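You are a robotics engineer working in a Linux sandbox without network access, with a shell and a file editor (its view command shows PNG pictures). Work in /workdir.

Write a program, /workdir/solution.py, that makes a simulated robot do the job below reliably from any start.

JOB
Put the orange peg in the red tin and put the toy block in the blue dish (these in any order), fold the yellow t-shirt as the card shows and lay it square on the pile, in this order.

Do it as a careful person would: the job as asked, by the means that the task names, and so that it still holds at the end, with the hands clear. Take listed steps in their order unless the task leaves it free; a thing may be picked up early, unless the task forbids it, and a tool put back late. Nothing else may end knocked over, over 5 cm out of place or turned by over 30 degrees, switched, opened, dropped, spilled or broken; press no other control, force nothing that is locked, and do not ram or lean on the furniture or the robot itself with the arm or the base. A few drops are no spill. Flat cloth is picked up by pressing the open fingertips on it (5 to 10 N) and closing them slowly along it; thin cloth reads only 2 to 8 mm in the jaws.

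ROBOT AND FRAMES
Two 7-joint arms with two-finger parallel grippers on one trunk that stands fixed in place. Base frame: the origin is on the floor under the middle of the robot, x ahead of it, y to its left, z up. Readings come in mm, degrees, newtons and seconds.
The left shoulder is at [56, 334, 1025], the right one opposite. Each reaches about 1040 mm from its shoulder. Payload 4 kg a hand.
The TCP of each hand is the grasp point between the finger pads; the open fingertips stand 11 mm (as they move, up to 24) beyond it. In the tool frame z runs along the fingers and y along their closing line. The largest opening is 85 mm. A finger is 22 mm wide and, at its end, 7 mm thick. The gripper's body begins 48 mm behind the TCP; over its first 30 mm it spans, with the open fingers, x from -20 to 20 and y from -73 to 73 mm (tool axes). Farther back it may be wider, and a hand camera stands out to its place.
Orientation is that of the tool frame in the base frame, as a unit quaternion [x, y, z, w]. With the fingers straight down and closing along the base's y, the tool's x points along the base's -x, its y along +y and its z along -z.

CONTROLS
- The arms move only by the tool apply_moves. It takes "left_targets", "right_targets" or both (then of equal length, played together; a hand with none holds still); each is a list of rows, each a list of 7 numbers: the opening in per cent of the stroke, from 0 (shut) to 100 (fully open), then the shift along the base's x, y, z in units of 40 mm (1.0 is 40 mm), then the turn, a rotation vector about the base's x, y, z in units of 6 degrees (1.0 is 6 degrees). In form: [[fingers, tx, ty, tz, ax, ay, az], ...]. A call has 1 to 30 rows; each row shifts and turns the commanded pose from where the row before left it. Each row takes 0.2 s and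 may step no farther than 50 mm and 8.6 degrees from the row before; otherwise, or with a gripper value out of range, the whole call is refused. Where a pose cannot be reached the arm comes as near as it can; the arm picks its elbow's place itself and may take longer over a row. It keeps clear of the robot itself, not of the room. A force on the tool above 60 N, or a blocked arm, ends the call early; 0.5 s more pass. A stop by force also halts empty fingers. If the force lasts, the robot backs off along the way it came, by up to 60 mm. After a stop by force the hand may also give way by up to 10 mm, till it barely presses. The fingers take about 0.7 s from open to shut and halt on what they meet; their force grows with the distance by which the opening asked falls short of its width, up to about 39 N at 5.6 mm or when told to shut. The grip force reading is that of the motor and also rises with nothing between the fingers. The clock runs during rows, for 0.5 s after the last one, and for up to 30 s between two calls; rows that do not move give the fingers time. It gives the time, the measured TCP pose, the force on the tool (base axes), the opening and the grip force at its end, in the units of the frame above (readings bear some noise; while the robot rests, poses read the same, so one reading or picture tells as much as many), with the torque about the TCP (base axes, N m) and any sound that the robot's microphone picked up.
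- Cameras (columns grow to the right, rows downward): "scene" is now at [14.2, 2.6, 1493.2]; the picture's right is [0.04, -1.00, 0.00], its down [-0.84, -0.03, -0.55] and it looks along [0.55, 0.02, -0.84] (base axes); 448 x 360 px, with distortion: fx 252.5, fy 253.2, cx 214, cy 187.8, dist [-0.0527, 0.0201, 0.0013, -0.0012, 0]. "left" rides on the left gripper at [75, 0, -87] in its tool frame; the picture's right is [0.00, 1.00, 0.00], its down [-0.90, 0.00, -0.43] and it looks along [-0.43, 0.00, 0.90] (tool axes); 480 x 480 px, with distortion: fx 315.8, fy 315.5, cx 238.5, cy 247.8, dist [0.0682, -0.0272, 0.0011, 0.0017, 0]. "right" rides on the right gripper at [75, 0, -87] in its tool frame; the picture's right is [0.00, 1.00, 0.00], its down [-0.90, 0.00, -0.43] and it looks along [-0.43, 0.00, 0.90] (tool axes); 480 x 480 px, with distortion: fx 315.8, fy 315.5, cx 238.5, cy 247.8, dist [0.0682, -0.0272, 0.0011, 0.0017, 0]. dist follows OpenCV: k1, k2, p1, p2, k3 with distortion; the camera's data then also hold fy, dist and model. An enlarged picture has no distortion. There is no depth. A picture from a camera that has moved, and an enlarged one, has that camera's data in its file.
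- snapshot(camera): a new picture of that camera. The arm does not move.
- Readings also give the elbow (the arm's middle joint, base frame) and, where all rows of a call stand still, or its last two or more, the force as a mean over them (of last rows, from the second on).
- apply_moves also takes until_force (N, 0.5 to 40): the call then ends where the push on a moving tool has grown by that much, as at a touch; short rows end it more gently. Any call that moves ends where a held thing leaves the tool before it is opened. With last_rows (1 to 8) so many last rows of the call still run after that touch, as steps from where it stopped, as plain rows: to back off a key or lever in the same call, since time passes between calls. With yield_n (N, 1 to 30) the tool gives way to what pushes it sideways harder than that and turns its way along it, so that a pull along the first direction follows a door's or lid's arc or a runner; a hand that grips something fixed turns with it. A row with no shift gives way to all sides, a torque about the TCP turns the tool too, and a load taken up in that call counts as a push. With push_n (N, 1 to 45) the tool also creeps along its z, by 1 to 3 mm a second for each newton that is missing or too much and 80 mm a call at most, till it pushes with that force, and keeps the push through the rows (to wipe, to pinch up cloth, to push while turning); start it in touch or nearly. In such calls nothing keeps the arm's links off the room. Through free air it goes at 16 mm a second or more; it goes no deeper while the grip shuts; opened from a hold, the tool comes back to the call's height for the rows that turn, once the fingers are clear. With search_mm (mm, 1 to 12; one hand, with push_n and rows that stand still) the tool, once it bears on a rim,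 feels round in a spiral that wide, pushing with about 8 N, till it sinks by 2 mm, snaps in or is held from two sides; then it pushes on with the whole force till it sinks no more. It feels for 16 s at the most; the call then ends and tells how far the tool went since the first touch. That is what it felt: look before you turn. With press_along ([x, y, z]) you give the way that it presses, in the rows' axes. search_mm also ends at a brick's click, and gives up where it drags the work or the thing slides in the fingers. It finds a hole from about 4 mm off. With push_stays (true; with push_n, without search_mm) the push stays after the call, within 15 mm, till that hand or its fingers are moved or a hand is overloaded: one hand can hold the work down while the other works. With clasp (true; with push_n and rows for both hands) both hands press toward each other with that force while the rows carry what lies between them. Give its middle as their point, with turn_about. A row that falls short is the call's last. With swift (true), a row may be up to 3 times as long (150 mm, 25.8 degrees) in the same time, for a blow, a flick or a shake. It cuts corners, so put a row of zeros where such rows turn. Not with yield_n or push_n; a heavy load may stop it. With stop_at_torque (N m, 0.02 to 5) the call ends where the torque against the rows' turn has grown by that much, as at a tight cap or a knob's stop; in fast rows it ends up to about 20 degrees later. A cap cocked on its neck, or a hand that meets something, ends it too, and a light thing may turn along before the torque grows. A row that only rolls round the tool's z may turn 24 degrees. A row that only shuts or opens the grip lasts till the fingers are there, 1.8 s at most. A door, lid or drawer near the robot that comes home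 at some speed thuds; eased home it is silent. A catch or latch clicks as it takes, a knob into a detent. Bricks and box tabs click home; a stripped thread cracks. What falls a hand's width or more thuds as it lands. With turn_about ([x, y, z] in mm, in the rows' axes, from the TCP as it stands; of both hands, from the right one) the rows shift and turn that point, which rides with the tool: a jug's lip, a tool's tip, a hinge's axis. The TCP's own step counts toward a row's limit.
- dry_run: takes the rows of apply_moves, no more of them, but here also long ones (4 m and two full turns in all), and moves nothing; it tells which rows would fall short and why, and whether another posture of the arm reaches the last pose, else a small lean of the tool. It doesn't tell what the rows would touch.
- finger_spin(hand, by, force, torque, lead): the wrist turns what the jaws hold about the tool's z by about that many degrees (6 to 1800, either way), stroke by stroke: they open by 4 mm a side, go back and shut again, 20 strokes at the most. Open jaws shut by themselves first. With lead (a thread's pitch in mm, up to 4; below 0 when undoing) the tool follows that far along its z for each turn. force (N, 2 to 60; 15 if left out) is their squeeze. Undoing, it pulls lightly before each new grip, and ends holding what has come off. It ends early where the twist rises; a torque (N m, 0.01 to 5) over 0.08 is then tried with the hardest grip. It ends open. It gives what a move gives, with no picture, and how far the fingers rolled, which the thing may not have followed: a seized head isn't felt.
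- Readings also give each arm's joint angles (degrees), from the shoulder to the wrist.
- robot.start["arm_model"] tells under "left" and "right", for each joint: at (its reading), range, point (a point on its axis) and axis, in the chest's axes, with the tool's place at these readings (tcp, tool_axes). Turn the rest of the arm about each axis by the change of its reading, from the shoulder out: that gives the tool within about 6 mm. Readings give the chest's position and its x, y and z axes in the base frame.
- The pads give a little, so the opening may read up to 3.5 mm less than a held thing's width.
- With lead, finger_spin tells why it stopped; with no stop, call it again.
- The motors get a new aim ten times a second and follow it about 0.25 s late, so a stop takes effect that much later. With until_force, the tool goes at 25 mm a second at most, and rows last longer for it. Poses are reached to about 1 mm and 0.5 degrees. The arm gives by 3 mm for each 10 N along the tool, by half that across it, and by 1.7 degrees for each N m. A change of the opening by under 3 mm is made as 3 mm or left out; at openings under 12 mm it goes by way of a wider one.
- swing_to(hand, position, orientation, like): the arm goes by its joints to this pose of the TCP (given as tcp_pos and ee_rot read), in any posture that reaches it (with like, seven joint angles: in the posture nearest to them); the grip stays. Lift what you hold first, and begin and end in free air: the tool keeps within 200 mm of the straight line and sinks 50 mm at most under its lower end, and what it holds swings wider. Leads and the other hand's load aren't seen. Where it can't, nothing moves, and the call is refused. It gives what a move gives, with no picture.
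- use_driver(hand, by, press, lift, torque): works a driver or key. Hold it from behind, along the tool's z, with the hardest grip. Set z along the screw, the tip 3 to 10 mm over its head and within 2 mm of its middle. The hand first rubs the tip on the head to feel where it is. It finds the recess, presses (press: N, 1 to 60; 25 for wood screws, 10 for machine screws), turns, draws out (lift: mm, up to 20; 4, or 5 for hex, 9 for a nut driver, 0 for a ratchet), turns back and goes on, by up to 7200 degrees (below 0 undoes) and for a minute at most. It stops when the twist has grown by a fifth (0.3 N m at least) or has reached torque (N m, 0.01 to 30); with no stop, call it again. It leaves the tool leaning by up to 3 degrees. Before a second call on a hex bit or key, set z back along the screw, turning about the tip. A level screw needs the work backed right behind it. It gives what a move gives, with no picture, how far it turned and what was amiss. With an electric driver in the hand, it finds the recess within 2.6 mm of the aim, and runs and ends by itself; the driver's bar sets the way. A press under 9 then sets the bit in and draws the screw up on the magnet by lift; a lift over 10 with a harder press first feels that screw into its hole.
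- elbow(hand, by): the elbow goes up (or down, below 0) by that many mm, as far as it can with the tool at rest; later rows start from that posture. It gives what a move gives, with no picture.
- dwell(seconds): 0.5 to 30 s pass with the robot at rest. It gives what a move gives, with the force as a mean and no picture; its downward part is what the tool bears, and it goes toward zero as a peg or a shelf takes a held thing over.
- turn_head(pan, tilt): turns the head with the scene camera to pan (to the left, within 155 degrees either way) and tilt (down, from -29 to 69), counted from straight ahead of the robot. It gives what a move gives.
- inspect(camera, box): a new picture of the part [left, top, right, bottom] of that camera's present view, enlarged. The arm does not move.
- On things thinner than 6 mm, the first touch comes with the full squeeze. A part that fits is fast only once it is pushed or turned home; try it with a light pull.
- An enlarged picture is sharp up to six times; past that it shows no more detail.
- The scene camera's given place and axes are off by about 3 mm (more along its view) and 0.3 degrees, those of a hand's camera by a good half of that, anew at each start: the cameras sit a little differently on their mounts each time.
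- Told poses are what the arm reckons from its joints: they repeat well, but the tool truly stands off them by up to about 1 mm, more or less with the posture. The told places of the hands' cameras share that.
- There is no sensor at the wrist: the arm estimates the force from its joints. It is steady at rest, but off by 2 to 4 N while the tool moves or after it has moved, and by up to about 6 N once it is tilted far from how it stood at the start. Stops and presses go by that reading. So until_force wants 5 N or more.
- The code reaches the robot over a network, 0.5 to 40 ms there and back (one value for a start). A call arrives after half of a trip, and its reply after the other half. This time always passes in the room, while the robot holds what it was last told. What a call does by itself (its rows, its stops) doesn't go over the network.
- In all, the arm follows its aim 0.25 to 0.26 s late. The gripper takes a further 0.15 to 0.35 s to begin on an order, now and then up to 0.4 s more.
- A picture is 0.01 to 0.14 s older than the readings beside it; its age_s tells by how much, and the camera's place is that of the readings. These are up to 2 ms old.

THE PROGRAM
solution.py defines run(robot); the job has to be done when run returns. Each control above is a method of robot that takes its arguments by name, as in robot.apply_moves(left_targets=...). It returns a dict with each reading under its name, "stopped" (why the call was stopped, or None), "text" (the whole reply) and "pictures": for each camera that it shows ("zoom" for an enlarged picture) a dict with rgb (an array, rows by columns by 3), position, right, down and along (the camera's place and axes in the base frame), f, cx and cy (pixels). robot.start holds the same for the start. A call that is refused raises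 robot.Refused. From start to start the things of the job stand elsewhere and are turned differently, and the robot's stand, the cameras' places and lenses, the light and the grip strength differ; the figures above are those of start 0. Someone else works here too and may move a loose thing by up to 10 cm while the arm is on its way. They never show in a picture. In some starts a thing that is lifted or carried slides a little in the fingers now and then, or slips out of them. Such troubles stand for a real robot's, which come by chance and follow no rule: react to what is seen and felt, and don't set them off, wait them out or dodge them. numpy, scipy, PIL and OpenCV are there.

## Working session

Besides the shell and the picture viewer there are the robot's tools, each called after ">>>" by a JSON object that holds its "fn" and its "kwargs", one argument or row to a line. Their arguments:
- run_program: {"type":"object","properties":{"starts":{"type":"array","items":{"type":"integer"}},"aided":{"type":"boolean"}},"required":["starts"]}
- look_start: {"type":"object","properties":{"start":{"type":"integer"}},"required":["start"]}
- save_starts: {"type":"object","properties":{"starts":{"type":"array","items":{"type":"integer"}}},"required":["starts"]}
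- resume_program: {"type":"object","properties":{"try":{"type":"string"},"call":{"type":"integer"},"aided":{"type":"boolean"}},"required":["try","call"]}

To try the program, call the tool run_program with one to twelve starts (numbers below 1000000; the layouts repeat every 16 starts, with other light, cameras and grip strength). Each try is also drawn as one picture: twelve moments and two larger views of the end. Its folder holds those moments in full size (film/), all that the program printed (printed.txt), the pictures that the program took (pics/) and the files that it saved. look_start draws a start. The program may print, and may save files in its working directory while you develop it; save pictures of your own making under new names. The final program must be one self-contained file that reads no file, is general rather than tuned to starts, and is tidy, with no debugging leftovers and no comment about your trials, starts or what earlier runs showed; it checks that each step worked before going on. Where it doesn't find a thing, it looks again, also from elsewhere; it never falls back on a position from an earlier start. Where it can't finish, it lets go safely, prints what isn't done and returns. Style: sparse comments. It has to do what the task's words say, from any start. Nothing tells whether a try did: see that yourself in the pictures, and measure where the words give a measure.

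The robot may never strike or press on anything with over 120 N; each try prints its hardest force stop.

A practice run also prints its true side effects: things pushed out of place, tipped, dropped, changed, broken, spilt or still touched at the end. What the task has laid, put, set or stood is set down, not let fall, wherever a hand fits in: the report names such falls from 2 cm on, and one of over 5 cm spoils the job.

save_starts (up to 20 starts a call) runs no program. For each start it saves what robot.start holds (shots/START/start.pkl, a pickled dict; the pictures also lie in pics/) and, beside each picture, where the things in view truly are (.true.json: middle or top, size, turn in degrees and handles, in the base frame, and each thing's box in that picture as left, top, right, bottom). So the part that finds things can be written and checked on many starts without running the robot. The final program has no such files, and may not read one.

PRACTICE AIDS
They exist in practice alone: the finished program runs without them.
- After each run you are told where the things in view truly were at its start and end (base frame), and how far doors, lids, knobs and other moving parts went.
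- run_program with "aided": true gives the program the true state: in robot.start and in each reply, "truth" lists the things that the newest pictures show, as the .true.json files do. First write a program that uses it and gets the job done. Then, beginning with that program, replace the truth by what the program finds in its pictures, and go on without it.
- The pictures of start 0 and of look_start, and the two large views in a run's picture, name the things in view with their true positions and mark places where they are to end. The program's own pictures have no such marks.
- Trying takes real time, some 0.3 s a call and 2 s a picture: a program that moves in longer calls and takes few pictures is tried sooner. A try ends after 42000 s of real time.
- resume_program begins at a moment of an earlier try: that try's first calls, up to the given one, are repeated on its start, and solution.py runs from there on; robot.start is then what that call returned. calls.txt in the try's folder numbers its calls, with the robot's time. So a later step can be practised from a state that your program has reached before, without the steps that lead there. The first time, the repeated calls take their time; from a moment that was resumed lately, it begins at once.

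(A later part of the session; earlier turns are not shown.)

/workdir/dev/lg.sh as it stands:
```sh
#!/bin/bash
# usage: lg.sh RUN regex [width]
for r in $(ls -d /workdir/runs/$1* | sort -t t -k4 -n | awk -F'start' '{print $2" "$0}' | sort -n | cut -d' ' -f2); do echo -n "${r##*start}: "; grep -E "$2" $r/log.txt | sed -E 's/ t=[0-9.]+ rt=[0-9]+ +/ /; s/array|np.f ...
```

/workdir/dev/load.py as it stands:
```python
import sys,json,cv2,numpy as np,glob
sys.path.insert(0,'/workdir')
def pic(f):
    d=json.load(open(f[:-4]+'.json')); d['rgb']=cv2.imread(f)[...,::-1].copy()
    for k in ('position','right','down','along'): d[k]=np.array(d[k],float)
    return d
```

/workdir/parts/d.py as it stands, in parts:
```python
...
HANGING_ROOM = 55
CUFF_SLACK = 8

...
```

>>> {"fn": "run_program", "kwargs": {
  "starts": [165,171,173,169,172,168,142,166]
}}

```text
start 165: the program ran to its end; ended at 359 s after 225 calls; force stops 0; side effects: none; picture: runs/103_start165/film.png
truly, at the start (base frame, mm): orange peg middle [545.0, 478.0, 748.0], turned -103.0 degrees; red tin top [655.0, 385.0, 744.0], turned -90.0 degrees; toy block middle [713.0, -223.0, 756.0], turned 2.0 degrees; blue dish top [695.0, -370.0, 744.0], turned -90.0 degrees; yellow t-shirt middle [629.0, 51.0, 742.0], its own corners (two of the hem, then the upper outer ends) [[437.0, 217.0, 742.0], [412.0, -83.0, 742.0], [711.0, -187.0, 743.0], [748.0, 272.0, 743.0]], the middle of its top edge [808.0, 36.0, 742.0], 100% lying open; folded green t-shirt middle [530.0, -330.0, 791.0], turned -90.0 degrees; folded cream t-shirt middle [532.0, -325.0, 770.0], turned -89.0 degrees; folded blue t-shirt middle [527.0, -331.0, 750.0], turned -91.0 degrees; red tin middle [655.0, 385.0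, 760.0], turned -90.0 degrees
truly, at the end (base frame, mm): orange peg middle [660.0, 383.0, 752.0], turned 180.0 degrees; red tin top [655.0, 385.0, 744.0], turned -90.0 degrees; toy block middle [693.0, -371.0, 760.0], turned -4.0 degrees; blue dish top [695.0, -370.0, 744.0], turned -90.0 degrees; yellow t-shirt middle [521.0, -335.0, 813.0], its own corners (two of the hem, then the upper outer ends) [[605.0, -315.0, 810.0], [603.0, -359.0, 810.0], [543.0, -298.0, 809.0], [531.0, -383.0, 814.0]], the middle of its top edge [617.0, -329.0, 809.0], 27% lying open; folded green t-shirt middle [531.0, -330.0, 791.0], turned -90.0 degrees; folded cream t-shirt middle [532.0, -325.0, 770.0], turned -89.0 degrees; folded blue t-shirt middle [527.0, -331.0, 750.0], turned -91.0 degrees; red tin middle [655.0, 385.0, 760.0], turned -90.0 degrees; blue dish middle [695.0, -370.0, 750.0], turned -90.0 degrees

start 171: the program ran to its end; ended at 423 s after 273 calls; force stops 0; side effects: none; picture: runs/103_start171/film.png
truly, at the start (base frame, mm): orange peg middle [473.0, 322.0, 748.0], turned -24.0 degrees; red tin top [655.0, 385.0, 744.0], turned -90.0 degrees; toy block middle [561.0, -155.0, 756.0], turned -71.0 degrees; blue dish top [770.0, -289.0, 744.0], turned 100.0 degrees; yellow t-shirt middle [625.0, 40.0, 742.0], its own corners (two of the hem, then the upper outer ends) [[420.0, 191.0, 742.0], [420.0, -111.0, 743.0], [726.0, -190.0, 743.0], [726.0, 270.0, 743.0]], the middle of its top edge [805.0, 40.0, 742.0], 100% lying open; red tin middle [655.0, 385.0, 760.0], turned -90.0 degrees; folded green t-shirt middle [530.0, -330.0, 791.0], turned -90.0 degrees; folded cream t-shirt middle [532.0, -325.0, 770.0], turned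 -89.0 degrees; folded blue t-shirt middle [527.0, -331.0, 750.0], turned -91.0 degrees; blue dish middle [770.0, -289.0, 750.0], turned 100.0 degrees
truly, at the end (base frame, mm): orange peg middle [659.0, 384.0, 752.0], turned 8.0 degrees; red tin top [655.0, 385.0, 744.0], turned -90.0 degrees; toy block middle [770.0, -291.0, 760.0], turned -87.0 degrees; blue dish top [770.0, -289.0, 744.0], turned 100.0 degrees; yellow t-shirt middle [517.0, -331.0, 813.0], its own corners (two of the hem, then the upper outer ends) [[607.0, -295.0, 811.0], [589.0, -388.0, 809.0], [530.0, -309.0, 812.0], [530.0, -348.0, 815.0]], the middle of its top edge [613.0, -325.0, 810.0], 29% lying open; folded green t-shirt middle [531.0, -330.0, 791.0], turned -90.0 degrees; folded cream t-shirt middle [532.0, -325.0, 770.0], turned -89.0 degrees; folded blue t-shirt middle [527.0, -331.0, 750.0], turned -91.0 degrees; red tin middle [655.0, 385.0, 760.0], turned -90.0 degrees

start 173: the program ran to its end; ended at 359 s after 227 calls; force stops 0; side effects: none; picture: runs/103_start173/film.png
truly, at the start (base frame, mm): orange peg middle [599.0, 328.0, 748.0], turned 24.0 degrees; red tin top [568.0, 482.0, 744.0], turned -106.0 degrees; toy block middle [725.0, -206.0, 756.0], turned 108.0 degrees; blue dish top [695.0, -320.0, 744.0], turned -90.0 degrees; yellow t-shirt middle [625.0, 90.0, 742.0], its own corners (two of the hem, then the upper outer ends) [[420.0, 241.0, 742.0], [420.0, -61.0, 743.0], [726.0, -140.0, 743.0], [726.0, 320.0, 743.0]], the middle of its top edge [805.0, 90.0, 742.0], 100% lying open; red tin middle [568.0, 482.0, 760.0], turned -106.0 degrees; folded green t-shirt middle [530.0, -280.0, 791.0], turned -90.0 degrees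; folded cream t-shirt middle [532.0, -275.0, 770.0], turned -89.0 degrees; folded blue t-shirt middle [527.0, -281.0, 750.0], turned -91.0 degrees
truly, at the end (base frame, mm): orange peg middle [569.0, 482.0, 752.0], turned 17.0 degrees; red tin top [568.0, 482.0, 744.0], turned -106.0 degrees; toy block middle [696.0, -319.0, 760.0], turned -179.0 degrees; blue dish top [695.0, -320.0, 744.0], turned -90.0 degrees; yellow t-shirt middle [520.0, -281.0, 812.0], its own corners (two of the hem, then the upper outer ends) [[615.0, -238.0, 810.0], [603.0, -322.0, 812.0], [525.0, -239.0, 809.0], [528.0, -331.0, 817.0]], the middle of its top edge [611.0, -284.0, 807.0], 28% lying open; red tin middle [568.0, 482.0, 760.0], turned -106.0 degrees; folded green t-shirt middle [531.0, -280.0, 791.0], turned -90.0 degrees; folded cream t-shirt middle [532.0, -275.0, 770.0], turned -89.0 degrees; folded blue t-shirt middle [527.0, -281.0, 750.0], turned -91.0 degrees; blue dish middle [695.0, -320.0, 750.0], turned -90.0 degrees

start 169: the program ran to its end; ended at 380 s after 232 calls; force stops 0; side effects: none; picture: runs/103_start169/film.png
truly, at the start (base frame, mm): orange peg middle [451.0, 206.0, 748.0], turned -103.0 degrees; red tin top [655.0, 285.0, 744.0], turned -90.0 degrees; toy block middle [728.0, -354.0, 756.0], turned 131.0 degrees; blue dish top [695.0, -470.0, 744.0], turned -90.0 degrees; yellow t-shirt middle [626.0, -39.0, 742.0], its own corners (two of the hem, then the upper outer ends) [[418.0, 107.0, 742.0], [424.0, -194.0, 742.0], [732.0, -267.0, 743.0], [722.0, 193.0, 743.0]], the middle of its top edge [806.0, -35.0, 742.0], 100% lying open; folded green t-shirt middle [530.0, -430.0, 791.0], turned -90.0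 degrees; folded cream t-shirt middle [532.0, -425.0, 770.0], turned -89.0 degrees; folded blue t-shirt middle [527.0, -431.0, 750.0], turned -91.0 degrees; red tin middle [655.0, 285.0, 760.0], turned -90.0 degrees; blue dish middle [695.0, -470.0, 750.0], turned -90.0 degrees
truly, at the end (base frame, mm): orange peg middle [658.0, 282.0, 752.0], turned 175.0 degrees; red tin top [655.0, 285.0, 744.0], turned -90.0 degrees; toy block middle [694.0, -470.0, 760.0], turned 78.0 degrees; blue dish top [695.0, -470.0, 744.0], turned -90.0 degrees; yellow t-shirt middle [525.0, -428.0, 813.0], its own corners (two of the hem, then the upper outer ends) [[612.0, -403.0, 810.0], [606.0, -455.0, 810.0], [550.0, -390.0, 811.0], [536.0, -459.0, 814.0]], the middle of its top edge [621.0, -427.0, 805.0], 27% lying open; folded green t-shirt middle [531.0, -430.0, 791.0], turned -90.0 degrees; folded cream t-shirt middle [532.0, -425.0, 770.0], turned -89.0 degrees; folded blue t-shirt middle [527.0, -431.0, 750.0], turned -91.0 degrees; blue dish middle [695.0, -470.0, 750.0], turned -90.0 degrees; red tin middle [655.0, 285.0, 760.0], turned -90.0 degrees

start 172: the program ran to its end; ended at 373 s after 230 calls; force stops 0; side effects: none; picture: runs/103_start172/film.png
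truly, at the start (base frame, mm): orange peg middle [522.0, 347.0, 748.0], turned -69.0 degrees; red tin top [655.0, 385.0, 744.0], turned -90.0 degrees; toy block middle [722.0, -219.0, 756.0], turned 92.0 degrees; blue dish top [744.0, -325.0, 744.0], turned -180.0 degrees; yellow t-shirt middle [624.0, 67.0, 742.0], its own corners (two of the hem, then the upper outer ends) [[416.0, 213.0, 742.0], [422.0, -88.0, 742.0], [730.0, -161.0, 743.0], [720.0, 299.0, 743.0]], the middle of its top edge [804.0, 71.0, 742.0], 100% lying open; folded green t-shirt middle [546.0, -338.0, 791.0], turned -86.0 degrees; folded cream t-shirt middle [546.0, -330.0, 770.0], turned -85.0 degrees; folded blue t-shirt middle [542.0, -338.0, 750.0], turned -87.0 degrees; red tin middle [655.0, 385.0, 760.0], turned -90.0 degrees; blue dish middle [744.0, -325.0, 750.0], turned -180.0 degrees
truly, at the end (base frame, mm): orange peg middle [655.0, 381.0, 752.0], turned 1.0 degrees; red tin top [655.0, 385.0, 744.0], turned -90.0 degrees; toy block middle [744.0, -324.0, 760.0], turned -179.0 degrees; blue dish top [744.0, -325.0, 744.0], turned -180.0 degrees; yellow t-shirt middle [531.0, -336.0, 812.0], its own corners (two of the hem, then the upper outer ends) [[621.0, -301.0, 810.0], [629.0, -362.0, 813.0], [541.0, -325.0, 806.0], [540.0, -356.0, 810.0]], the middle of its top edge [623.0, -338.0, 809.0], 28% lying open; folded green t-shirt middle [546.0, -338.0, 791.0], turned -86.0 degrees; folded cream t-shirt middle [546.0, -330.0, 770.0], turned -85.0 degrees; folded blue t-shirt middle [542.0, -338.0, 750.0], turned -87.0 degrees; red tin middle [655.0, 385.0, 760.0], turned -90.0 degrees

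start 168: the program ran to its end; ended at 409 s after 242 calls; force stops 0; side effects: none; picture: runs/103_start168/film.png
truly, at the start (base frame, mm): orange peg middle [476.0, 276.0, 748.0], turned -175.0 degrees; red tin top [655.0, 335.0, 744.0], turned -90.0 degrees; toy block middle [749.0, -312.0, 756.0], turned 1.0 degrees; blue dish top [695.0, -420.0, 744.0], turned -90.0 degrees; yellow t-shirt middle [625.0, -10.0, 742.0], its own corners (two of the hem, then the upper outer ends) [[420.0, 141.0, 742.0], [420.0, -161.0, 743.0], [726.0, -240.0, 743.0], [726.0, 220.0, 743.0]], the middle of its top edge [805.0, -10.0, 742.0], 100% lying open; folded green t-shirt middle [530.0, -380.0, 791.0], turned -90.0 degrees; folded cream t-shirt middle [532.0, -375.0, 770.0], turned -89.0 degrees; folded blue t-shirt middle [527.0, -381.0, 750.0], turned -91.0 degrees; blue dish middle [695.0, -420.0, 750.0], turned -90.0 degrees; red tin middle [655.0, 335.0, 760.0], turned -90.0 degrees
truly, at the end (base frame, mm): orange peg middle [660.0, 333.0, 752.0], turned -176.0 degrees; red tin top [655.0, 335.0, 744.0], turned -90.0 degrees; toy block middle [694.0, -419.0, 760.0], turned 82.0 degrees; blue dish top [695.0, -420.0, 744.0], turned -90.0 degrees; yellow t-shirt middle [520.0, -379.0, 812.0], its own corners (two of the hem, then the upper outer ends) [[613.0, -340.0, 811.0], [610.0, -416.0, 810.0], [532.0, -350.0, 810.0], [522.0, -412.0, 814.0]], the middle of its top edge [612.0, -382.0, 809.0], 27% lying open; folded green t-shirt middle [531.0, -380.0, 791.0], turned -90.0 degrees; folded cream t-shirt middle [532.0, -375.0, 770.0], turned -89.0 degrees; folded blue t-shirt middle [527.0, -381.0, 750.0], turned -91.0 degrees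; blue dish middle [695.0, -420.0, 750.0], turned -90.0 degrees; red tin middle [655.0, 335.0, 760.0], turned -90.0 degrees

start 142: the program ran to its end; ended at 447 s after 260 calls; force stops 0; side effects: none; picture: runs/103_start142/film.png
truly, at the start (base frame, mm): orange peg middle [550.0, 394.0, 748.0], turned -68.0 degrees; red tin top [655.0, 435.0, 744.0], turned -90.0 degrees; toy block middle [727.0, -188.0, 756.0], turned 77.0 degrees; blue dish top [695.0, -320.0, 744.0], turned -90.0 degrees; yellow t-shirt middle [622.0, 119.0, 742.0], its own corners (two of the hem, then the upper outer ends) [[415.0, 267.0, 742.0], [419.0, -34.0, 742.0], [726.0, -110.0, 743.0], [720.0, 350.0, 743.0]], the middle of its top edge [802.0, 121.0, 742.0], 100% lying open; folded green t-shirt middle [530.0, -280.0, 791.0], turned -90.0 degrees; folded cream t-shirt middle [532.0, -275.0, 770.0], turned -89.0 degrees; folded blue t-shirt middle [527.0, -281.0, 750.0], turned -91.0 degrees; red tin middle [655.0, 435.0, 760.0], turned -90.0 degrees; blue dish middle [695.0, -320.0, 750.0], turned -90.0 degrees
truly, at the end (base frame, mm): orange peg middle [658.0, 432.0, 752.0], turned 5.0 degrees; red tin top [655.0, 435.0, 744.0], turned -90.0 degrees; toy block middle [696.0, -318.0, 760.0], turned 91.0 degrees; blue dish top [695.0, -320.0, 744.0], turned -90.0 degrees; yellow t-shirt middle [520.0, -276.0, 813.0], its own corners (two of the hem, then the upper outer ends) [[612.0, -258.0, 811.0], [599.0, -314.0, 811.0], [529.0, -247.0, 811.0], [539.0, -299.0, 816.0]], the middle of its top edge [615.0, -274.0, 811.0], 28% lying open; red tin middle [655.0, 435.0, 760.0], turned -90.0 degrees; folded green t-shirt middle [531.0, -280.0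, 791.0], turned -90.0 degrees; folded cream t-shirt middle [532.0, -275.0, 770.0], turned -89.0 degrees; folded blue t-shirt middle [527.0, -281.0, 750.0], turned -91.0 degrees; blue dish middle [695.0, -320.0, 750.0], turned -90.0 degrees

start 166: the program ran to its end; ended at 354 s after 223 calls; force stops 0; side effects: none; picture: runs/103_start166/film.png
truly, at the start (base frame, mm): orange peg middle [560.0, 444.0, 748.0], turned 9.0 degrees; red tin top [655.0, 335.0, 744.0], turned -90.0 degrees; toy block middle [776.0, -267.0, 756.0], turned 148.0 degrees; blue dish top [695.0, -420.0, 744.0], turned -90.0 degrees; yellow t-shirt middle [625.0, -10.0, 742.0], its own corners (two of the hem, then the upper outer ends) [[420.0, 141.0, 742.0], [420.0, -161.0, 743.0], [726.0, -240.0, 743.0], [726.0, 220.0, 743.0]], the middle of its top edge [805.0, -10.0, 742.0], 100% lying open; folded green t-shirt middle [530.0, -380.0, 791.0], turned -90.0 degrees; folded cream t-shirt middle [532.0, -375.0, 770.0], turned -89.0 degrees; folded blue t-shirt middle [527.0, -381.0, 750.0], turned -91.0 degrees; red tin middle [655.0, 335.0, 760.0], turned -90.0 degrees; blue dish middle [695.0, -420.0, 750.0], turned -90.0 degrees
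truly, at the end (base frame, mm): orange peg middle [658.0, 332.0, 752.0], turned 4.0 degrees; red tin top [655.0, 335.0, 744.0], turned -90.0 degrees; toy block middle [693.0, -420.0, 760.0], turned 172.0 degrees; blue dish top [695.0, -420.0, 744.0], turned -90.0 degrees; yellow t-shirt middle [522.0, -377.0, 813.0], its own corners (two of the hem, then the upper outer ends) [[600.0, -351.0, 811.0], [592.0, -408.0, 809.0], [522.0, -336.0, 811.0], [548.0, -409.0, 815.0]], the middle of its top edge [615.0, -371.0, 803.0], 28% lying open; folded green t-shirt middle [531.0, -380.0, 791.0], turned -90.0 degrees; folded cream t-shirt middle [532.0, -375.0, 770.0], turned -89.0 degrees; folded blue t-shirt middle [527.0, -381.0, 750.0], turned -91.0 degrees; blue dish middle [695.0, -420.0, 750.0], turned -90.0 degrees; red tin middle [655.0, 335.0, 760.0], turned -90.0 degrees
```

```bash
cd /workdir && cp dev/final_100.py solution.py; cat runs/103*/printed.txt; dev/lg.sh 103 'variant|laid|AGAIN|PUT|TUCK|!!|MISS' 200 x; python3 dev/widths.py 103; python3 dev/fin2.py 103; python3 dev/four.py 103; python3 -c "
import cv2; a=cv2.imread('/tmp/a.png'); cv2.imwrite('/tmp/a.png',cv2.resize(a,None,fx=.8,fy=.8,interpolation=cv2.INTER_AREA))"
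```

```text
142: variant 1 ;TUCK 12 at 303 ;TUCK 11 at 311 ;laid 10.5 ;laid 2.5 ;laid -2.5 ;
165: variant 0 ;laid 14.5 ;laid 0.5 ;laid -6.5 ;
166: variant 0 ;laid 13.5 ;laid 0.5 ;laid -6.5 ;
168: variant 1 ;TUCK 13 at 312 ;TUCK 9 at 316 ;laid 10.5 ;laid -0.5 ;
169: variant 0 ;laid 6.5 ;laid 3.5 ;laid -5.5 ;
171: variant 1 ;AGAIN STOP stopped in row 4 left hand: the held thing left the tool; the commanded pose is now the measured o ;TUCK 14 at 288 ;MISS ;MISS ;laid 21.5 ;laid -1.5 ;
172: variant 1 ;laid 10.5 ;laid -0.5 ;
173: variant 0 ;laid 4.5 ;laid 0.5 ;laid -5.5 ;
142: 177 186 179 154 > 152 159 172 150, 202; 165: 150 153 164 153 > 151 153 162 150, 214; 166: 169 176 177 164 > 165 174 170 152, 214; 168: 180 182 177 168 > 147 157 175 164, 203; 169: 169 172 173 154 > 167 175 168 154, 214; 171: 184 181 186 161 > 168 165 172 161, 218; 172: 160 179 169 158 > 154 182 169 159, 198; 173: 165 164 174 162 > 163 165 169 160, 203
[169. 174. 175. 159. 159. 167. 170. 157. 209.]
[10. 10.  6.  5.  8.  9.  4.  5.  7.]
142 near/far/right/left [-2 -2 -1 10] 191 x 184 turn -3 fill 0.91
165 near/far/right/left [-4  0  5 -3] 196 x 182 turn 0 fill 0.91
166 near/far/right/left [0 0 2 4] 193 x 180 turn 4 fill 0.92
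168 near/far/right/left [-4 -6  1  3] 188 x 179 turn -3 fill 0.92
169 near/far/right/left [-4  0 -4  6] 192 x 180 turn -2 fill 0.93
171 near/far/right/left [-2 -6 13  7] 191 x 200 turn 0 fill 0.90
172 near/far/right/left [ 5 -8  0  8] 194 x 187 turn -2 fill 0.91
173 near/far/right/left [-4 -6  4  5] 184 x 187 turn -3 fill 0.94
```

View /tmp/a.png

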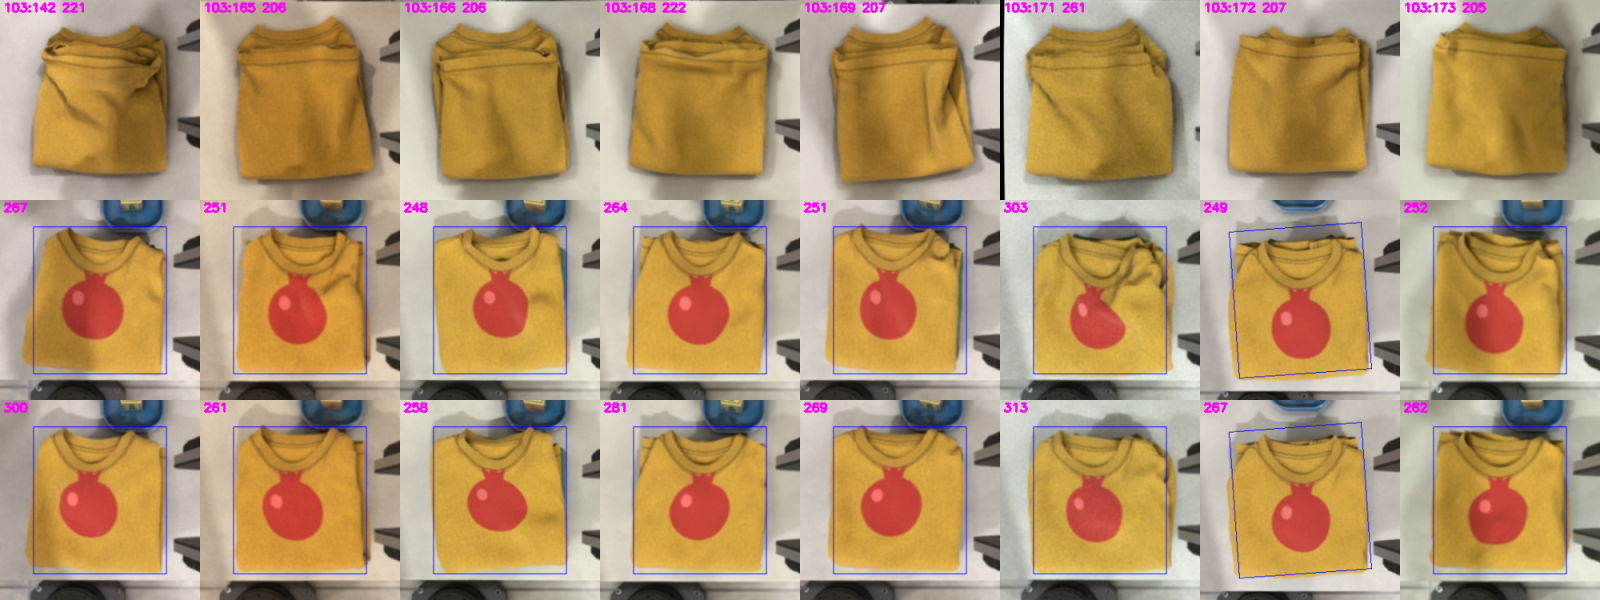

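```bash
cd /workdir && sed -i 's/^CUFF_SLACK = 8/CUFF_SLACK = 7/' parts/d.py && dev/mk.sh final && python3 dev/tidy.py && grep -n "^CUFF_SLACK\|^FOLDED\|^HANGING" solution.py && cp solution.py dev/final_104.py && cp -r parts dev/parts_104
```

```text
1263 solution.py
long []
undefined set() unused {'HEM_CORNER', 'ARMPIT', '__init__', 'NECK'}
[]
812:FOLDED_LENGTH = 208
813:HANGING_ROOM = 55
814:CUFF_SLACK = 7
```

>>> {"fn": "run_program", "kwargs": {
  "starts": [176,209,178,179,180,183,186,187,188,189,190,191]
}}

```text
start 176: the program ran to its end; ended at 384 s after 241 calls; force stops 0; side effects: none; picture: runs/104_start176/film.png
truly, at the start (base frame, mm): orange peg middle [529.0, 347.0, 748.0], turned -12.0 degrees; red tin top [655.0, 435.0, 744.0], turned -90.0 degrees; toy block middle [752.0, -197.0, 756.0], turned -147.0 degrees; blue dish top [695.0, -320.0, 744.0], turned -90.0 degrees; yellow t-shirt middle [640.0, 113.0, 742.0], its own corners (two of the hem, then the upper outer ends) [[443.0, 274.0, 742.0], [427.0, -27.0, 742.0], [729.0, -122.0, 743.0], [753.0, 337.0, 743.0]], the middle of its top edge [820.0, 103.0, 742.0], 100% lying open; folded green t-shirt middle [531.0, -280.0, 791.0], turned -90.0 degrees; folded cream t-shirt middle [532.0, -275.0, 770.0], turned -89.0 degrees; folded blue t-shirt middle [527.0, -281.0, 750.0], turned -91.0 degrees; blue dish middle [695.0, -320.0, 750.0], turned -90.0 degrees; red tin middle [655.0, 435.0, 760.0], turned -90.0 degrees
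truly, at the end (base frame, mm): orange peg middle [656.0, 433.0, 752.0], turned 8.0 degrees; red tin top [655.0, 435.0, 744.0], turned -90.0 degrees; toy block middle [694.0, -321.0, 760.0], turned -179.0 degrees; blue dish top [695.0, -320.0, 744.0], turned -90.0 degrees; yellow t-shirt middle [521.0, -275.0, 813.0], its own corners (two of the hem, then the upper outer ends) [[607.0, -253.0, 811.0], [602.0, -308.0, 812.0], [539.0, -236.0, 810.0], [543.0, -307.0, 814.0]], the middle of its top edge [611.0, -274.0, 809.0], 27% lying open; red tin middle [655.0, 435.0, 760.0], turned -90.0 degrees; folded green t-shirt middle [531.0, -283.0, 791.0], turned -90.0 degrees; folded cream t-shirt middle [532.0, -275.0, 770.0], turned -89.0 degrees; folded blue t-shirt middle [527.0, -281.0, 750.0], turned -91.0 degrees; blue dish middle [695.0, -320.0, 750.0], turned -90.0 degrees

start 209: the program ran to its end; ended at 386 s after 239 calls; force stops 0; side effects: none; picture: runs/104_start209/film.png
truly, at the start (base frame, mm): orange peg middle [466.0, 226.0, 748.0], turned 7.0 degrees; red tin top [501.0, 402.0, 744.0], turned -116.0 degrees; toy block middle [700.0, -307.0, 756.0], turned -131.0 degrees; blue dish top [695.0, -420.0, 744.0], turned -90.0 degrees; yellow t-shirt middle [625.0, -10.0, 742.0], its own corners (two of the hem, then the upper outer ends) [[420.0, 141.0, 742.0], [420.0, -161.0, 743.0], [726.0, -240.0, 743.0], [726.0, 220.0, 743.0]], the middle of its top edge [805.0, -10.0, 742.0], 100% lying open; folded green t-shirt middle [530.0, -380.0, 791.0], turned -90.0 degrees; folded cream t-shirt middle [532.0, -375.0, 770.0], turned -89.0 degrees; folded blue t-shirt middle [527.0, -381.0, 750.0], turned -91.0 degrees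; blue dish middle [695.0, -420.0, 750.0], turned -90.0 degrees; red tin middle [501.0, 402.0, 760.0], turned -116.0 degrees
truly, at the end (base frame, mm): orange peg middle [502.0, 402.0, 752.0], turned 10.0 degrees; red tin top [501.0, 402.0, 744.0], turned -116.0 degrees; toy block middle [696.0, -419.0, 760.0], turned -98.0 degrees; blue dish top [695.0, -420.0, 744.0], turned -90.0 degrees; yellow t-shirt middle [525.0, -385.0, 812.0], its own corners (two of the hem, then the upper outer ends) [[607.0, -351.0, 809.0], [624.0, -410.0, 811.0], [526.0, -332.0, 810.0], [549.0, -413.0, 815.0]], the middle of its top edge [616.0, -376.0, 808.0], 27% lying open; folded green t-shirt middle [531.0, -380.0, 791.0], turned -90.0 degrees; red tin middle [501.0, 402.0, 760.0], turned -116.0 degrees; folded cream t-shirt middle [532.0, -375.0, 770.0], turned -89.0 degrees; folded blue t-shirt middle [527.0, -381.0, 750.0], turned -91.0 degrees; blue dish middle [695.0, -420.0, 750.0], turned -90.0 degrees

start 178: the program ran to its end; ended at 372 s after 232 calls; force stops 0; side effects: none; picture: runs/104_start178/film.png
truly, at the start (base frame, mm): orange peg middle [471.0, 388.0, 748.0], turned 29.0 degrees; red tin top [655.0, 385.0, 744.0], turned -90.0 degrees; toy block middle [770.0, -219.0, 756.0], turned -109.0 degrees; blue dish top [695.0, -370.0, 744.0], turned -90.0 degrees; yellow t-shirt middle [641.0, 57.0, 742.0], its own corners (two of the hem, then the upper outer ends) [[442.0, 215.0, 742.0], [430.0, -85.0, 742.0], [732.0, -177.0, 743.0], [751.0, 283.0, 743.0]], the middle of its top edge [821.0, 49.0, 742.0], 100% lying open; folded green t-shirt middle [530.0, -330.0, 791.0], turned -90.0 degrees; folded cream t-shirt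 middle [532.0, -325.0, 770.0], turned -89.0 degrees; folded blue t-shirt middle [527.0, -331.0, 750.0], turned -91.0 degrees; red tin middle [655.0, 385.0, 760.0], turned -90.0 degrees; blue dish middle [695.0, -370.0, 750.0], turned -90.0 degrees
truly, at the end (base frame, mm): orange peg middle [658.0, 383.0, 752.0], turned 7.0 degrees; red tin top [655.0, 385.0, 744.0], turned -90.0 degrees; toy block middle [694.0, -369.0, 760.0], turned -93.0 degrees; blue dish top [695.0, -370.0, 744.0], turned -90.0 degrees; yellow t-shirt middle [523.0, -336.0, 813.0], its own corners (two of the hem, then the upper outer ends) [[605.0, -291.0, 810.0], [608.0, -354.0, 810.0], [534.0, -301.0, 809.0], [540.0, -380.0, 816.0]], the middle of its top edge [612.0, -337.0, 810.0], 27% lying open; folded green t-shirt middle [531.0, -330.0, 791.0], turned -90.0 degrees; folded cream t-shirt middle [532.0, -325.0, 770.0], turned -89.0 degrees; folded blue t-shirt middle [527.0, -331.0, 750.0], turned -91.0 degrees; red tin middle [655.0, 385.0, 760.0], turned -90.0 degrees; blue dish middle [695.0, -370.0, 750.0], turned -90.0 degrees

start 179: the program ran to its end; ended at 357 s after 221 calls; force stops 0; side effects: none; picture: runs/104_start179/film.png
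truly, at the start (base frame, mm): orange peg middle [500.0, 358.0, 748.0], turned 108.0 degrees; red tin top [705.0, 385.0, 744.0], turned -90.0 degrees; toy block middle [663.0, -162.0, 756.0], turned 6.0 degrees; blue dish top [745.0, -370.0, 744.0], turned -90.0 degrees; yellow t-shirt middle [688.0, 54.0, 742.0], its own corners (two of the hem, then the upper outer ends) [[482.0, 203.0, 742.0], [484.0, -98.0, 743.0], [790.0, -175.0, 743.0], [787.0, 285.0, 743.0]], the middle of its top edge [868.0, 55.0, 742.0], 100% lying open; folded green t-shirt middle [581.0, -330.0, 791.0], turned -90.0 degrees; folded cream t-shirt middle [582.0, -325.0, 770.0], turned -89.0 degrees; folded blue t-shirt middle [577.0, -331.0, 750.0], turned -91.0 degrees; blue dish middle [745.0, -370.0, 750.0], turned -90.0 degrees; red tin middle [705.0, 385.0, 760.0], turned -90.0 degrees
truly, at the end (base frame, mm): orange peg middle [708.0, 383.0, 752.0], turned -176.0 degrees; red tin top [705.0, 385.0, 744.0], turned -90.0 degrees; toy block middle [744.0, -370.0, 760.0], turned 87.0 degrees; blue dish top [745.0, -370.0, 744.0], turned -90.0 degrees; yellow t-shirt middle [573.0, -329.0, 813.0], its own corners (two of the hem, then the upper outer ends) [[667.0, -304.0, 812.0], [655.0, -370.0, 809.0], [576.0, -285.0, 809.0], [592.0, -381.0, 815.0]], the middle of its top edge [669.0, -330.0, 807.0], 27% lying open; folded green t-shirt middle [581.0, -330.0, 791.0], turned -90.0 degrees; folded cream t-shirt middle [582.0, -325.0, 770.0], turned -89.0 degrees; folded blue t-shirt middle [577.0, -331.0, 750.0], turned -91.0 degrees; red tin middle [705.0, 385.0, 760.0], turned -90.0 degrees; blue dish middle [745.0, -370.0, 750.0], turned -90.0 degrees

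start 180: the program ran to its end; ended at 210 s after 142 calls; force stops 0; side effects: none; picture: runs/104_start180/film.png
truly, at the start (base frame, mm): orange peg middle [518.0, 287.0, 748.0], turned 12.0 degrees; red tin top [655.0, 385.0, 744.0], turned -90.0 degrees; toy block middle [693.0, -256.0, 756.0], turned 173.0 degrees; blue dish top [695.0, -370.0, 744.0], turned -90.0 degrees; yellow t-shirt middle [616.0, 59.0, 742.0], its own corners (two of the hem, then the upper outer ends) [[406.0, 203.0, 742.0], [416.0, -98.0, 742.0], [725.0, -167.0, 743.0], [709.0, 293.0, 743.0]], the middle of its top edge [796.0, 65.0, 742.0], 100% lying open; folded green t-shirt middle [531.0, -330.0, 791.0], turned -90.0 degrees; folded cream t-shirt middle [532.0, -325.0, 770.0], turned -89.0 degrees; folded blue t-shirt middle [527.0, -331.0, 750.0], turned -91.0 degrees; red tin middle [655.0, 385.0, 760.0], turned -90.0 degrees; blue dish middle [695.0, -370.0, 750.0], turned -90.0 degrees
truly, at the end (base frame, mm): orange peg middle [657.0, 386.0, 752.0], turned 7.0 degrees; red tin top [655.0, 385.0, 744.0], turned -90.0 degrees; toy block middle [697.0, -373.0, 760.0], turned 86.0 degrees; blue dish top [695.0, -370.0, 744.0], turned -90.0 degrees; yellow t-shirt middle [496.0, -147.0, 750.0], its own corners (two of the hem, then the upper outer ends) [[661.0, -60.0, 750.0], [632.0, -109.0, 760.0], [447.0, -333.0, 812.0], [422.0, -195.0, 753.0]], the middle of its top edge [389.0, -191.0, 687.0], 54% lying open; folded green t-shirt middle [531.0, -330.0, 791.0], turned -90.0 degrees; folded cream t-shirt middle [532.0, -325.0, 770.0], turned -89.0 degrees; folded blue t-shirt middle [527.0, -331.0, 750.0], turned -91.0 degrees; red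 tin middle [655.0, 385.0, 760.0], turned -90.0 degrees; blue dish middle [695.0, -370.0, 750.0], turned -90.0 degrees
Not done: folding the t-shirt on to the pile (the t-shirt no longer lies open).

start 183: the program ran to its end; ended at 375 s after 233 calls; force stops 0; side effects: none; picture: runs/104_start183/film.png
truly, at the start (base frame, mm): orange peg middle [493.0, 303.0, 748.0], turned -118.0 degrees; red tin top [614.0, 363.0, 744.0], turned 75.0 degrees; toy block middle [586.0, -161.0, 756.0], turned 158.0 degrees; blue dish top [695.0, -370.0, 744.0], turned -90.0 degrees; yellow t-shirt middle [625.0, 40.0, 742.0], its own corners (two of the hem, then the upper outer ends) [[420.0, 191.0, 742.0], [420.0, -111.0, 743.0], [726.0, -190.0, 743.0], [726.0, 270.0, 743.0]], the middle of its top edge [805.0, 40.0, 742.0], 100% lying open; folded green t-shirt middle [531.0, -330.0, 791.0], turned -90.0 degrees; red tin middle [614.0, 363.0, 760.0], turned 75.0 degrees; folded cream t-shirt middle [532.0, -325.0, 770.0], turned -89.0 degrees; folded blue t-shirt middle [527.0, -331.0, 750.0], turned -91.0 degrees
truly, at the end (base frame, mm): orange peg middle [617.0, 363.0, 752.0], turned -179.0 degrees; red tin top [614.0, 363.0, 744.0], turned 75.0 degrees; toy block middle [693.0, -370.0, 760.0], turned 177.0 degrees; blue dish top [695.0, -370.0, 744.0], turned -90.0 degrees; yellow t-shirt middle [521.0, -332.0, 813.0], its own corners (two of the hem, then the upper outer ends) [[616.0, -311.0, 814.0], [602.0, -356.0, 809.0], [548.0, -292.0, 811.0], [520.0, -396.0, 818.0]], the middle of its top edge [608.0, -324.0, 815.0], 26% lying open; folded green t-shirt middle [531.0, -330.0, 791.0], turned -90.0 degrees; folded cream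 t-shirt middle [532.0, -325.0, 770.0], turned -89.0 degrees; folded blue t-shirt middle [527.0, -331.0, 750.0], turned -91.0 degrees; red tin middle [614.0, 363.0, 760.0], turned 75.0 degrees; blue dish middle [695.0, -370.0, 750.0], turned -90.0 degrees

start 186: the program ran to its end; ended at 407 s after 243 calls; force stops 0; side effects: none; picture: runs/104_start186/film.png
truly, at the start (base frame, mm): orange peg middle [478.0, 402.0, 748.0], turned 177.0 degrees; red tin top [655.0, 285.0, 744.0], turned -90.0 degrees; toy block middle [766.0, -326.0, 756.0], turned 104.0 degrees; blue dish top [695.0, -470.0, 744.0], turned -90.0 degrees; yellow t-shirt middle [639.0, -38.0, 742.0], its own corners (two of the hem, then the upper outer ends) [[437.0, 116.0, 742.0], [431.0, -185.0, 742.0], [735.0, -270.0, 743.0], [744.0, 190.0, 743.0]], the middle of its top edge [819.0, -42.0, 742.0], 100% lying open; red tin middle [655.0, 285.0, 760.0], turned -90.0 degrees; folded green t-shirt middle [530.0, -430.0, 791.0], turned -90.0 degrees; folded cream t-shirt middle [532.0, -425.0, 770.0], turned -89.0 degrees; folded blue t-shirt middle [527.0, -431.0, 750.0], turned -91.0 degrees; blue dish middle [695.0, -470.0, 750.0], turned -90.0 degrees
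truly, at the end (base frame, mm): orange peg middle [659.0, 284.0, 752.0], turned 173.0 degrees; red tin top [655.0, 285.0, 744.0], turned -90.0 degrees; toy block middle [694.0, -471.0, 760.0], turned 78.0 degrees; blue dish top [695.0, -470.0, 744.0], turned -90.0 degrees; yellow t-shirt middle [517.0, -431.0, 814.0], its own corners (two of the hem, then the upper outer ends) [[600.0, -378.0, 811.0], [591.0, -456.0, 810.0], [524.0, -416.0, 806.0], [549.0, -444.0, 814.0]], the middle of its top edge [612.0, -436.0, 806.0], 27% lying open; folded green t-shirt middle [531.0, -430.0, 791.0], turned -90.0 degrees; folded cream t-shirt middle [532.0, -425.0, 770.0], turned -89.0 degrees; folded blue t-shirt middle [527.0, -431.0, 750.0], turned -91.0 degrees; blue dish middle [695.0, -470.0, 750.0], turned -90.0 degrees; red tin middle [655.0, 285.0, 760.0], turned -90.0 degrees

start 187: the program ran to its end; ended at 351 s after 225 calls; force stops 0; side effects: none; picture: runs/104_start187/film.png
truly, at the start (base frame, mm): orange peg middle [473.0, 322.0, 748.0], turned -24.0 degrees; red tin top [655.0, 385.0, 744.0], turned -90.0 degrees; toy block middle [561.0, -155.0, 756.0], turned -71.0 degrees; blue dish top [770.0, -289.0, 744.0], turned 100.0 degrees; yellow t-shirt middle [625.0, 40.0, 742.0], its own corners (two of the hem, then the upper outer ends) [[420.0, 191.0, 742.0], [420.0, -111.0, 743.0], [726.0, -190.0, 743.0], [726.0, 270.0, 743.0]], the middle of its top edge [805.0, 40.0, 742.0], 100% lying open; red tin middle [655.0, 385.0, 760.0], turned -90.0 degrees; folded green t-shirt middle [531.0, -330.0, 791.0], turned -90.0 degrees; folded cream t-shirt middle [532.0, -325.0, 770.0], turned -89.0 degrees; folded blue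 t-shirt middle [527.0, -331.0, 750.0], turned -91.0 degrees; blue dish middle [770.0, -289.0, 750.0], turned 100.0 degrees
truly, at the end (base frame, mm): orange peg middle [657.0, 384.0, 752.0], turned 8.0 degrees; red tin top [655.0, 385.0, 744.0], turned -90.0 degrees; toy block middle [769.0, -290.0, 760.0], turned -86.0 degrees; blue dish top [770.0, -289.0, 744.0], turned 100.0 degrees; yellow t-shirt middle [521.0, -332.0, 812.0], its own corners (two of the hem, then the upper outer ends) [[605.0, -316.0, 811.0], [604.0, -358.0, 813.0], [540.0, -290.0, 810.0], [538.0, -381.0, 816.0]], the middle of its top edge [615.0, -334.0, 808.0], 26% lying open; folded green t-shirt middle [531.0, -330.0, 791.0], turned -90.0 degrees; folded cream t-shirt middle [532.0, -325.0, 770.0], turned -89.0 degrees; folded blue t-shirt middle [527.0, -331.0, 750.0], turned -91.0 degrees; red tin middle [655.0, 385.0, 760.0], turned -90.0 degrees

start 188: the program ran to its end; ended at 385 s after 232 calls; force stops 0; side effects: none; picture: runs/104_start188/film.png
truly, at the start (base frame, mm): orange peg middle [522.0, 347.0, 748.0], turned -69.0 degrees; red tin top [655.0, 385.0, 744.0], turned -90.0 degrees; toy block middle [722.0, -219.0, 756.0], turned 92.0 degrees; blue dish top [744.0, -325.0, 744.0], turned -180.0 degrees; yellow t-shirt middle [624.0, 67.0, 742.0], its own corners (two of the hem, then the upper outer ends) [[416.0, 213.0, 742.0], [422.0, -88.0, 742.0], [730.0, -161.0, 743.0], [720.0, 299.0, 743.0]], the middle of its top edge [804.0, 71.0, 742.0], 100% lying open; folded green t-shirt middle [546.0, -338.0, 791.0], turned -86.0 degrees; folded cream t-shirt middle [546.0, -330.0, 770.0], turned -85.0 degrees; folded blue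 t-shirt middle [542.0, -338.0, 750.0], turned -87.0 degrees; red tin middle [655.0, 385.0, 760.0], turned -90.0 degrees; blue dish middle [744.0, -325.0, 750.0], turned -180.0 degrees
truly, at the end (base frame, mm): orange peg middle [658.0, 384.0, 752.0], turned 1.0 degrees; red tin top [655.0, 385.0, 744.0], turned -90.0 degrees; toy block middle [742.0, -323.0, 760.0], turned 1.0 degrees; blue dish top [744.0, -325.0, 744.0], turned -180.0 degrees; yellow t-shirt middle [530.0, -335.0, 814.0], its own corners (two of the hem, then the upper outer ends) [[612.0, -311.0, 809.0], [599.0, -360.0, 809.0], [533.0, -290.0, 810.0], [547.0, -365.0, 813.0]], the middle of its top edge [626.0, -335.0, 809.0], 27% lying open; folded green t-shirt middle [546.0, -338.0, 791.0], turned -86.0 degrees; folded cream t-shirt middle [546.0, -330.0, 770.0], turned -85.0 degrees; folded blue t-shirt middle [542.0, -338.0, 750.0], turned -87.0 degrees; red tin middle [655.0, 385.0, 760.0], turned -90.0 degrees

start 189: the program ran to its end; ended at 384 s after 232 calls; force stops 0; side effects: none; picture: runs/104_start189/film.png
truly, at the start (base frame, mm): orange peg middle [599.0, 328.0, 748.0], turned 24.0 degrees; red tin top [568.0, 482.0, 744.0], turned -106.0 degrees; toy block middle [725.0, -205.0, 756.0], turned 108.0 degrees; blue dish top [695.0, -320.0, 744.0], turned -90.0 degrees; yellow t-shirt middle [625.0, 90.0, 742.0], its own corners (two of the hem, then the upper outer ends) [[420.0, 241.0, 742.0], [420.0, -61.0, 743.0], [726.0, -140.0, 743.0], [726.0, 320.0, 743.0]], the middle of its top edge [805.0, 90.0, 742.0], 100% lying open; red tin middle [568.0, 482.0, 760.0], turned -106.0 degrees; folded green t-shirt middle [531.0, -280.0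, 791.0], turned -90.0 degrees; folded cream t-shirt middle [532.0, -275.0, 770.0], turned -89.0 degrees
truly, at the end (base frame, mm): orange peg middle [568.0, 481.0, 752.0], turned 17.0 degrees; red tin top [568.0, 482.0, 744.0], turned -106.0 degrees; toy block middle [692.0, -321.0, 760.0], turned -179.0 degrees; blue dish top [695.0, -320.0, 744.0], turned -90.0 degrees; yellow t-shirt middle [521.0, -283.0, 812.0], its own corners (two of the hem, then the upper outer ends) [[602.0, -232.0, 811.0], [613.0, -324.0, 811.0], [513.0, -241.0, 808.0], [532.0, -321.0, 814.0]], the middle of its top edge [619.0, -282.0, 808.0], 28% lying open; red tin middle [568.0, 482.0, 760.0], turned -106.0 degrees; folded green t-shirt middle [531.0, -280.0, 791.0], turned -90.0 degrees; folded cream t-shirt middle [532.0, -275.0, 770.0], turned -89.0 degrees; folded blue t-shirt middle [527.0, -281.0, 750.0], turned -91.0 degrees; blue dish middle [695.0, -320.0, 750.0], turned -90.0 degrees

start 190: the program ran to its end; ended at 373 s after 231 calls; force stops 0; side effects: none; picture: runs/104_start190/film.png
truly, at the start (base frame, mm): orange peg middle [550.0, 394.0, 748.0], turned -68.0 degrees; red tin top [655.0, 435.0, 744.0], turned -90.0 degrees; toy block middle [727.0, -188.0, 756.0], turned 77.0 degrees; blue dish top [695.0, -320.0, 744.0], turned -90.0 degrees; yellow t-shirt middle [622.0, 119.0, 742.0], its own corners (two of the hem, then the upper outer ends) [[415.0, 267.0, 742.0], [419.0, -34.0, 742.0], [726.0, -110.0, 743.0], [720.0, 350.0, 743.0]], the middle of its top edge [802.0, 121.0, 742.0], 100% lying open; folded green t-shirt middle [531.0, -280.0, 791.0], turned -90.0 degrees; folded cream t-shirt middle [532.0, -275.0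, 770.0], turned -89.0 degrees; folded blue t-shirt middle [527.0, -281.0, 750.0], turned -91.0 degrees; blue dish middle [695.0, -320.0, 750.0], turned -90.0 degrees; red tin middle [655.0, 435.0, 760.0], turned -90.0 degrees
truly, at the end (base frame, mm): orange peg middle [658.0, 436.0, 752.0], turned 5.0 degrees; red tin top [655.0, 435.0, 744.0], turned -90.0 degrees; toy block middle [696.0, -318.0, 760.0], turned 91.0 degrees; blue dish top [695.0, -320.0, 744.0], turned -90.0 degrees; yellow t-shirt middle [518.0, -286.0, 813.0], its own corners (two of the hem, then the upper outer ends) [[604.0, -257.0, 811.0], [608.0, -296.0, 811.0], [523.0, -236.0, 813.0], [529.0, -320.0, 814.0]], the middle of its top edge [610.0, -278.0, 816.0], 27% lying open; red tin middle [655.0, 435.0, 760.0], turned -90.0 degrees; folded green t-shirt middle [531.0, -280.0, 791.0], turned -90.0 degrees; folded cream t-shirt middle [532.0, -275.0, 770.0], turned -89.0 degrees; folded blue t-shirt middle [527.0, -281.0, 750.0], turned -91.0 degrees; blue dish middle [695.0, -320.0, 750.0], turned -90.0 degrees

start 191: the program ran to its end; ended at 356 s after 225 calls; force stops 0; side effects: none; picture: runs/104_start191/film.png
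truly, at the start (base frame, mm): orange peg middle [517.0, 438.0, 748.0], turned 131.0 degrees; red tin top [655.0, 385.0, 744.0], turned -90.0 degrees; toy block middle [728.0, -273.0, 756.0], turned -43.0 degrees; blue dish top [695.0, -370.0, 744.0], turned -90.0 degrees; yellow t-shirt middle [633.0, 57.0, 742.0], its own corners (two of the hem, then the upper outer ends) [[441.0, 224.0, 742.0], [416.0, -76.0, 742.0], [714.0, -180.0, 743.0], [752.0, 279.0, 743.0]], the middle of its top edge [812.0, 43.0, 742.0], 100% lying open; red tin middle [655.0, 385.0, 760.0], turned -90.0 degrees; folded green t-shirt middle [530.0, -330.0, 791.0], turned -90.0 degrees; folded cream t-shirt middle [532.0, -325.0, 770.0], turned -89.0 degrees; folded blue t-shirt middle [527.0, -331.0, 750.0], turned -91.0 degrees
truly, at the end (base frame, mm): orange peg middle [658.0, 383.0, 752.0], turned -179.0 degrees; red tin top [655.0, 385.0, 744.0], turned -90.0 degrees; toy block middle [695.0, -372.0, 760.0], turned -93.0 degrees; blue dish top [695.0, -370.0, 744.0], turned -90.0 degrees; yellow t-shirt middle [521.0, -334.0, 813.0], its own corners (two of the hem, then the upper outer ends) [[601.0, -301.0, 809.0], [598.0, -378.0, 810.0], [514.0, -296.0, 809.0], [550.0, -354.0, 814.0]], the middle of its top edge [613.0, -326.0, 807.0], 28% lying open; folded green t-shirt middle [531.0, -330.0, 791.0], turned -90.0 degrees; folded cream t-shirt middle [532.0, -325.0, 770.0], turned -89.0 degrees; folded blue t-shirt middle [527.0, -331.0, 750.0], turned -91.0 degrees; red tin middle [655.0, 385.0, 760.0], turned -90.0 degrees; blue dish middle [695.0, -370.0, 750.0], turned -90.0 degrees
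```

```bash
cd /workdir && grep -H . runs/104*/printed.txt; python3 dev/fin2.py 104
```

```text
runs/104_start180/printed.txt:Not done: folding the t-shirt on to the pile (the t-shirt no longer lies open).
176 near/far/right/left [-6 -6  2  5] 187 x 187 turn 0 fill 0.93
178 near/far/right/left [-6 -6  6 -1] 185 x 183 turn 2 fill 0.93
179 near/far/right/left [-8 -2 -4 -1] 190 x 175 turn 0 fill 0.94
183 near/far/right/left [-8 -4 -2 -5] 183 x 172 turn -4 fill 0.95
186 near/far/right/left [ 2 -4  7  5] 192 x 195 turn -3 fill 0.89
187 near/far/right/left [-2 -6 -4 -3] 189 x 173 turn -1 fill 0.93
188 near/far/right/left [  1 -11  -6   3] 188 x 177 turn -0 fill 0.93
189 near/far/right/left [-2  0  7 -5] 194 x 181 turn 1 fill 0.92
190 near/far/right/left [ 2 -8  8 -2] 191 x 178 turn 4 fill 0.92
191 near/far/right/left [-8 -2  9  5] 188 x 194 turn 1 fill 0.91
209 near/far/right/left [-2  4  8 -6] 195 x 179 turn 4 fill 0.90
```

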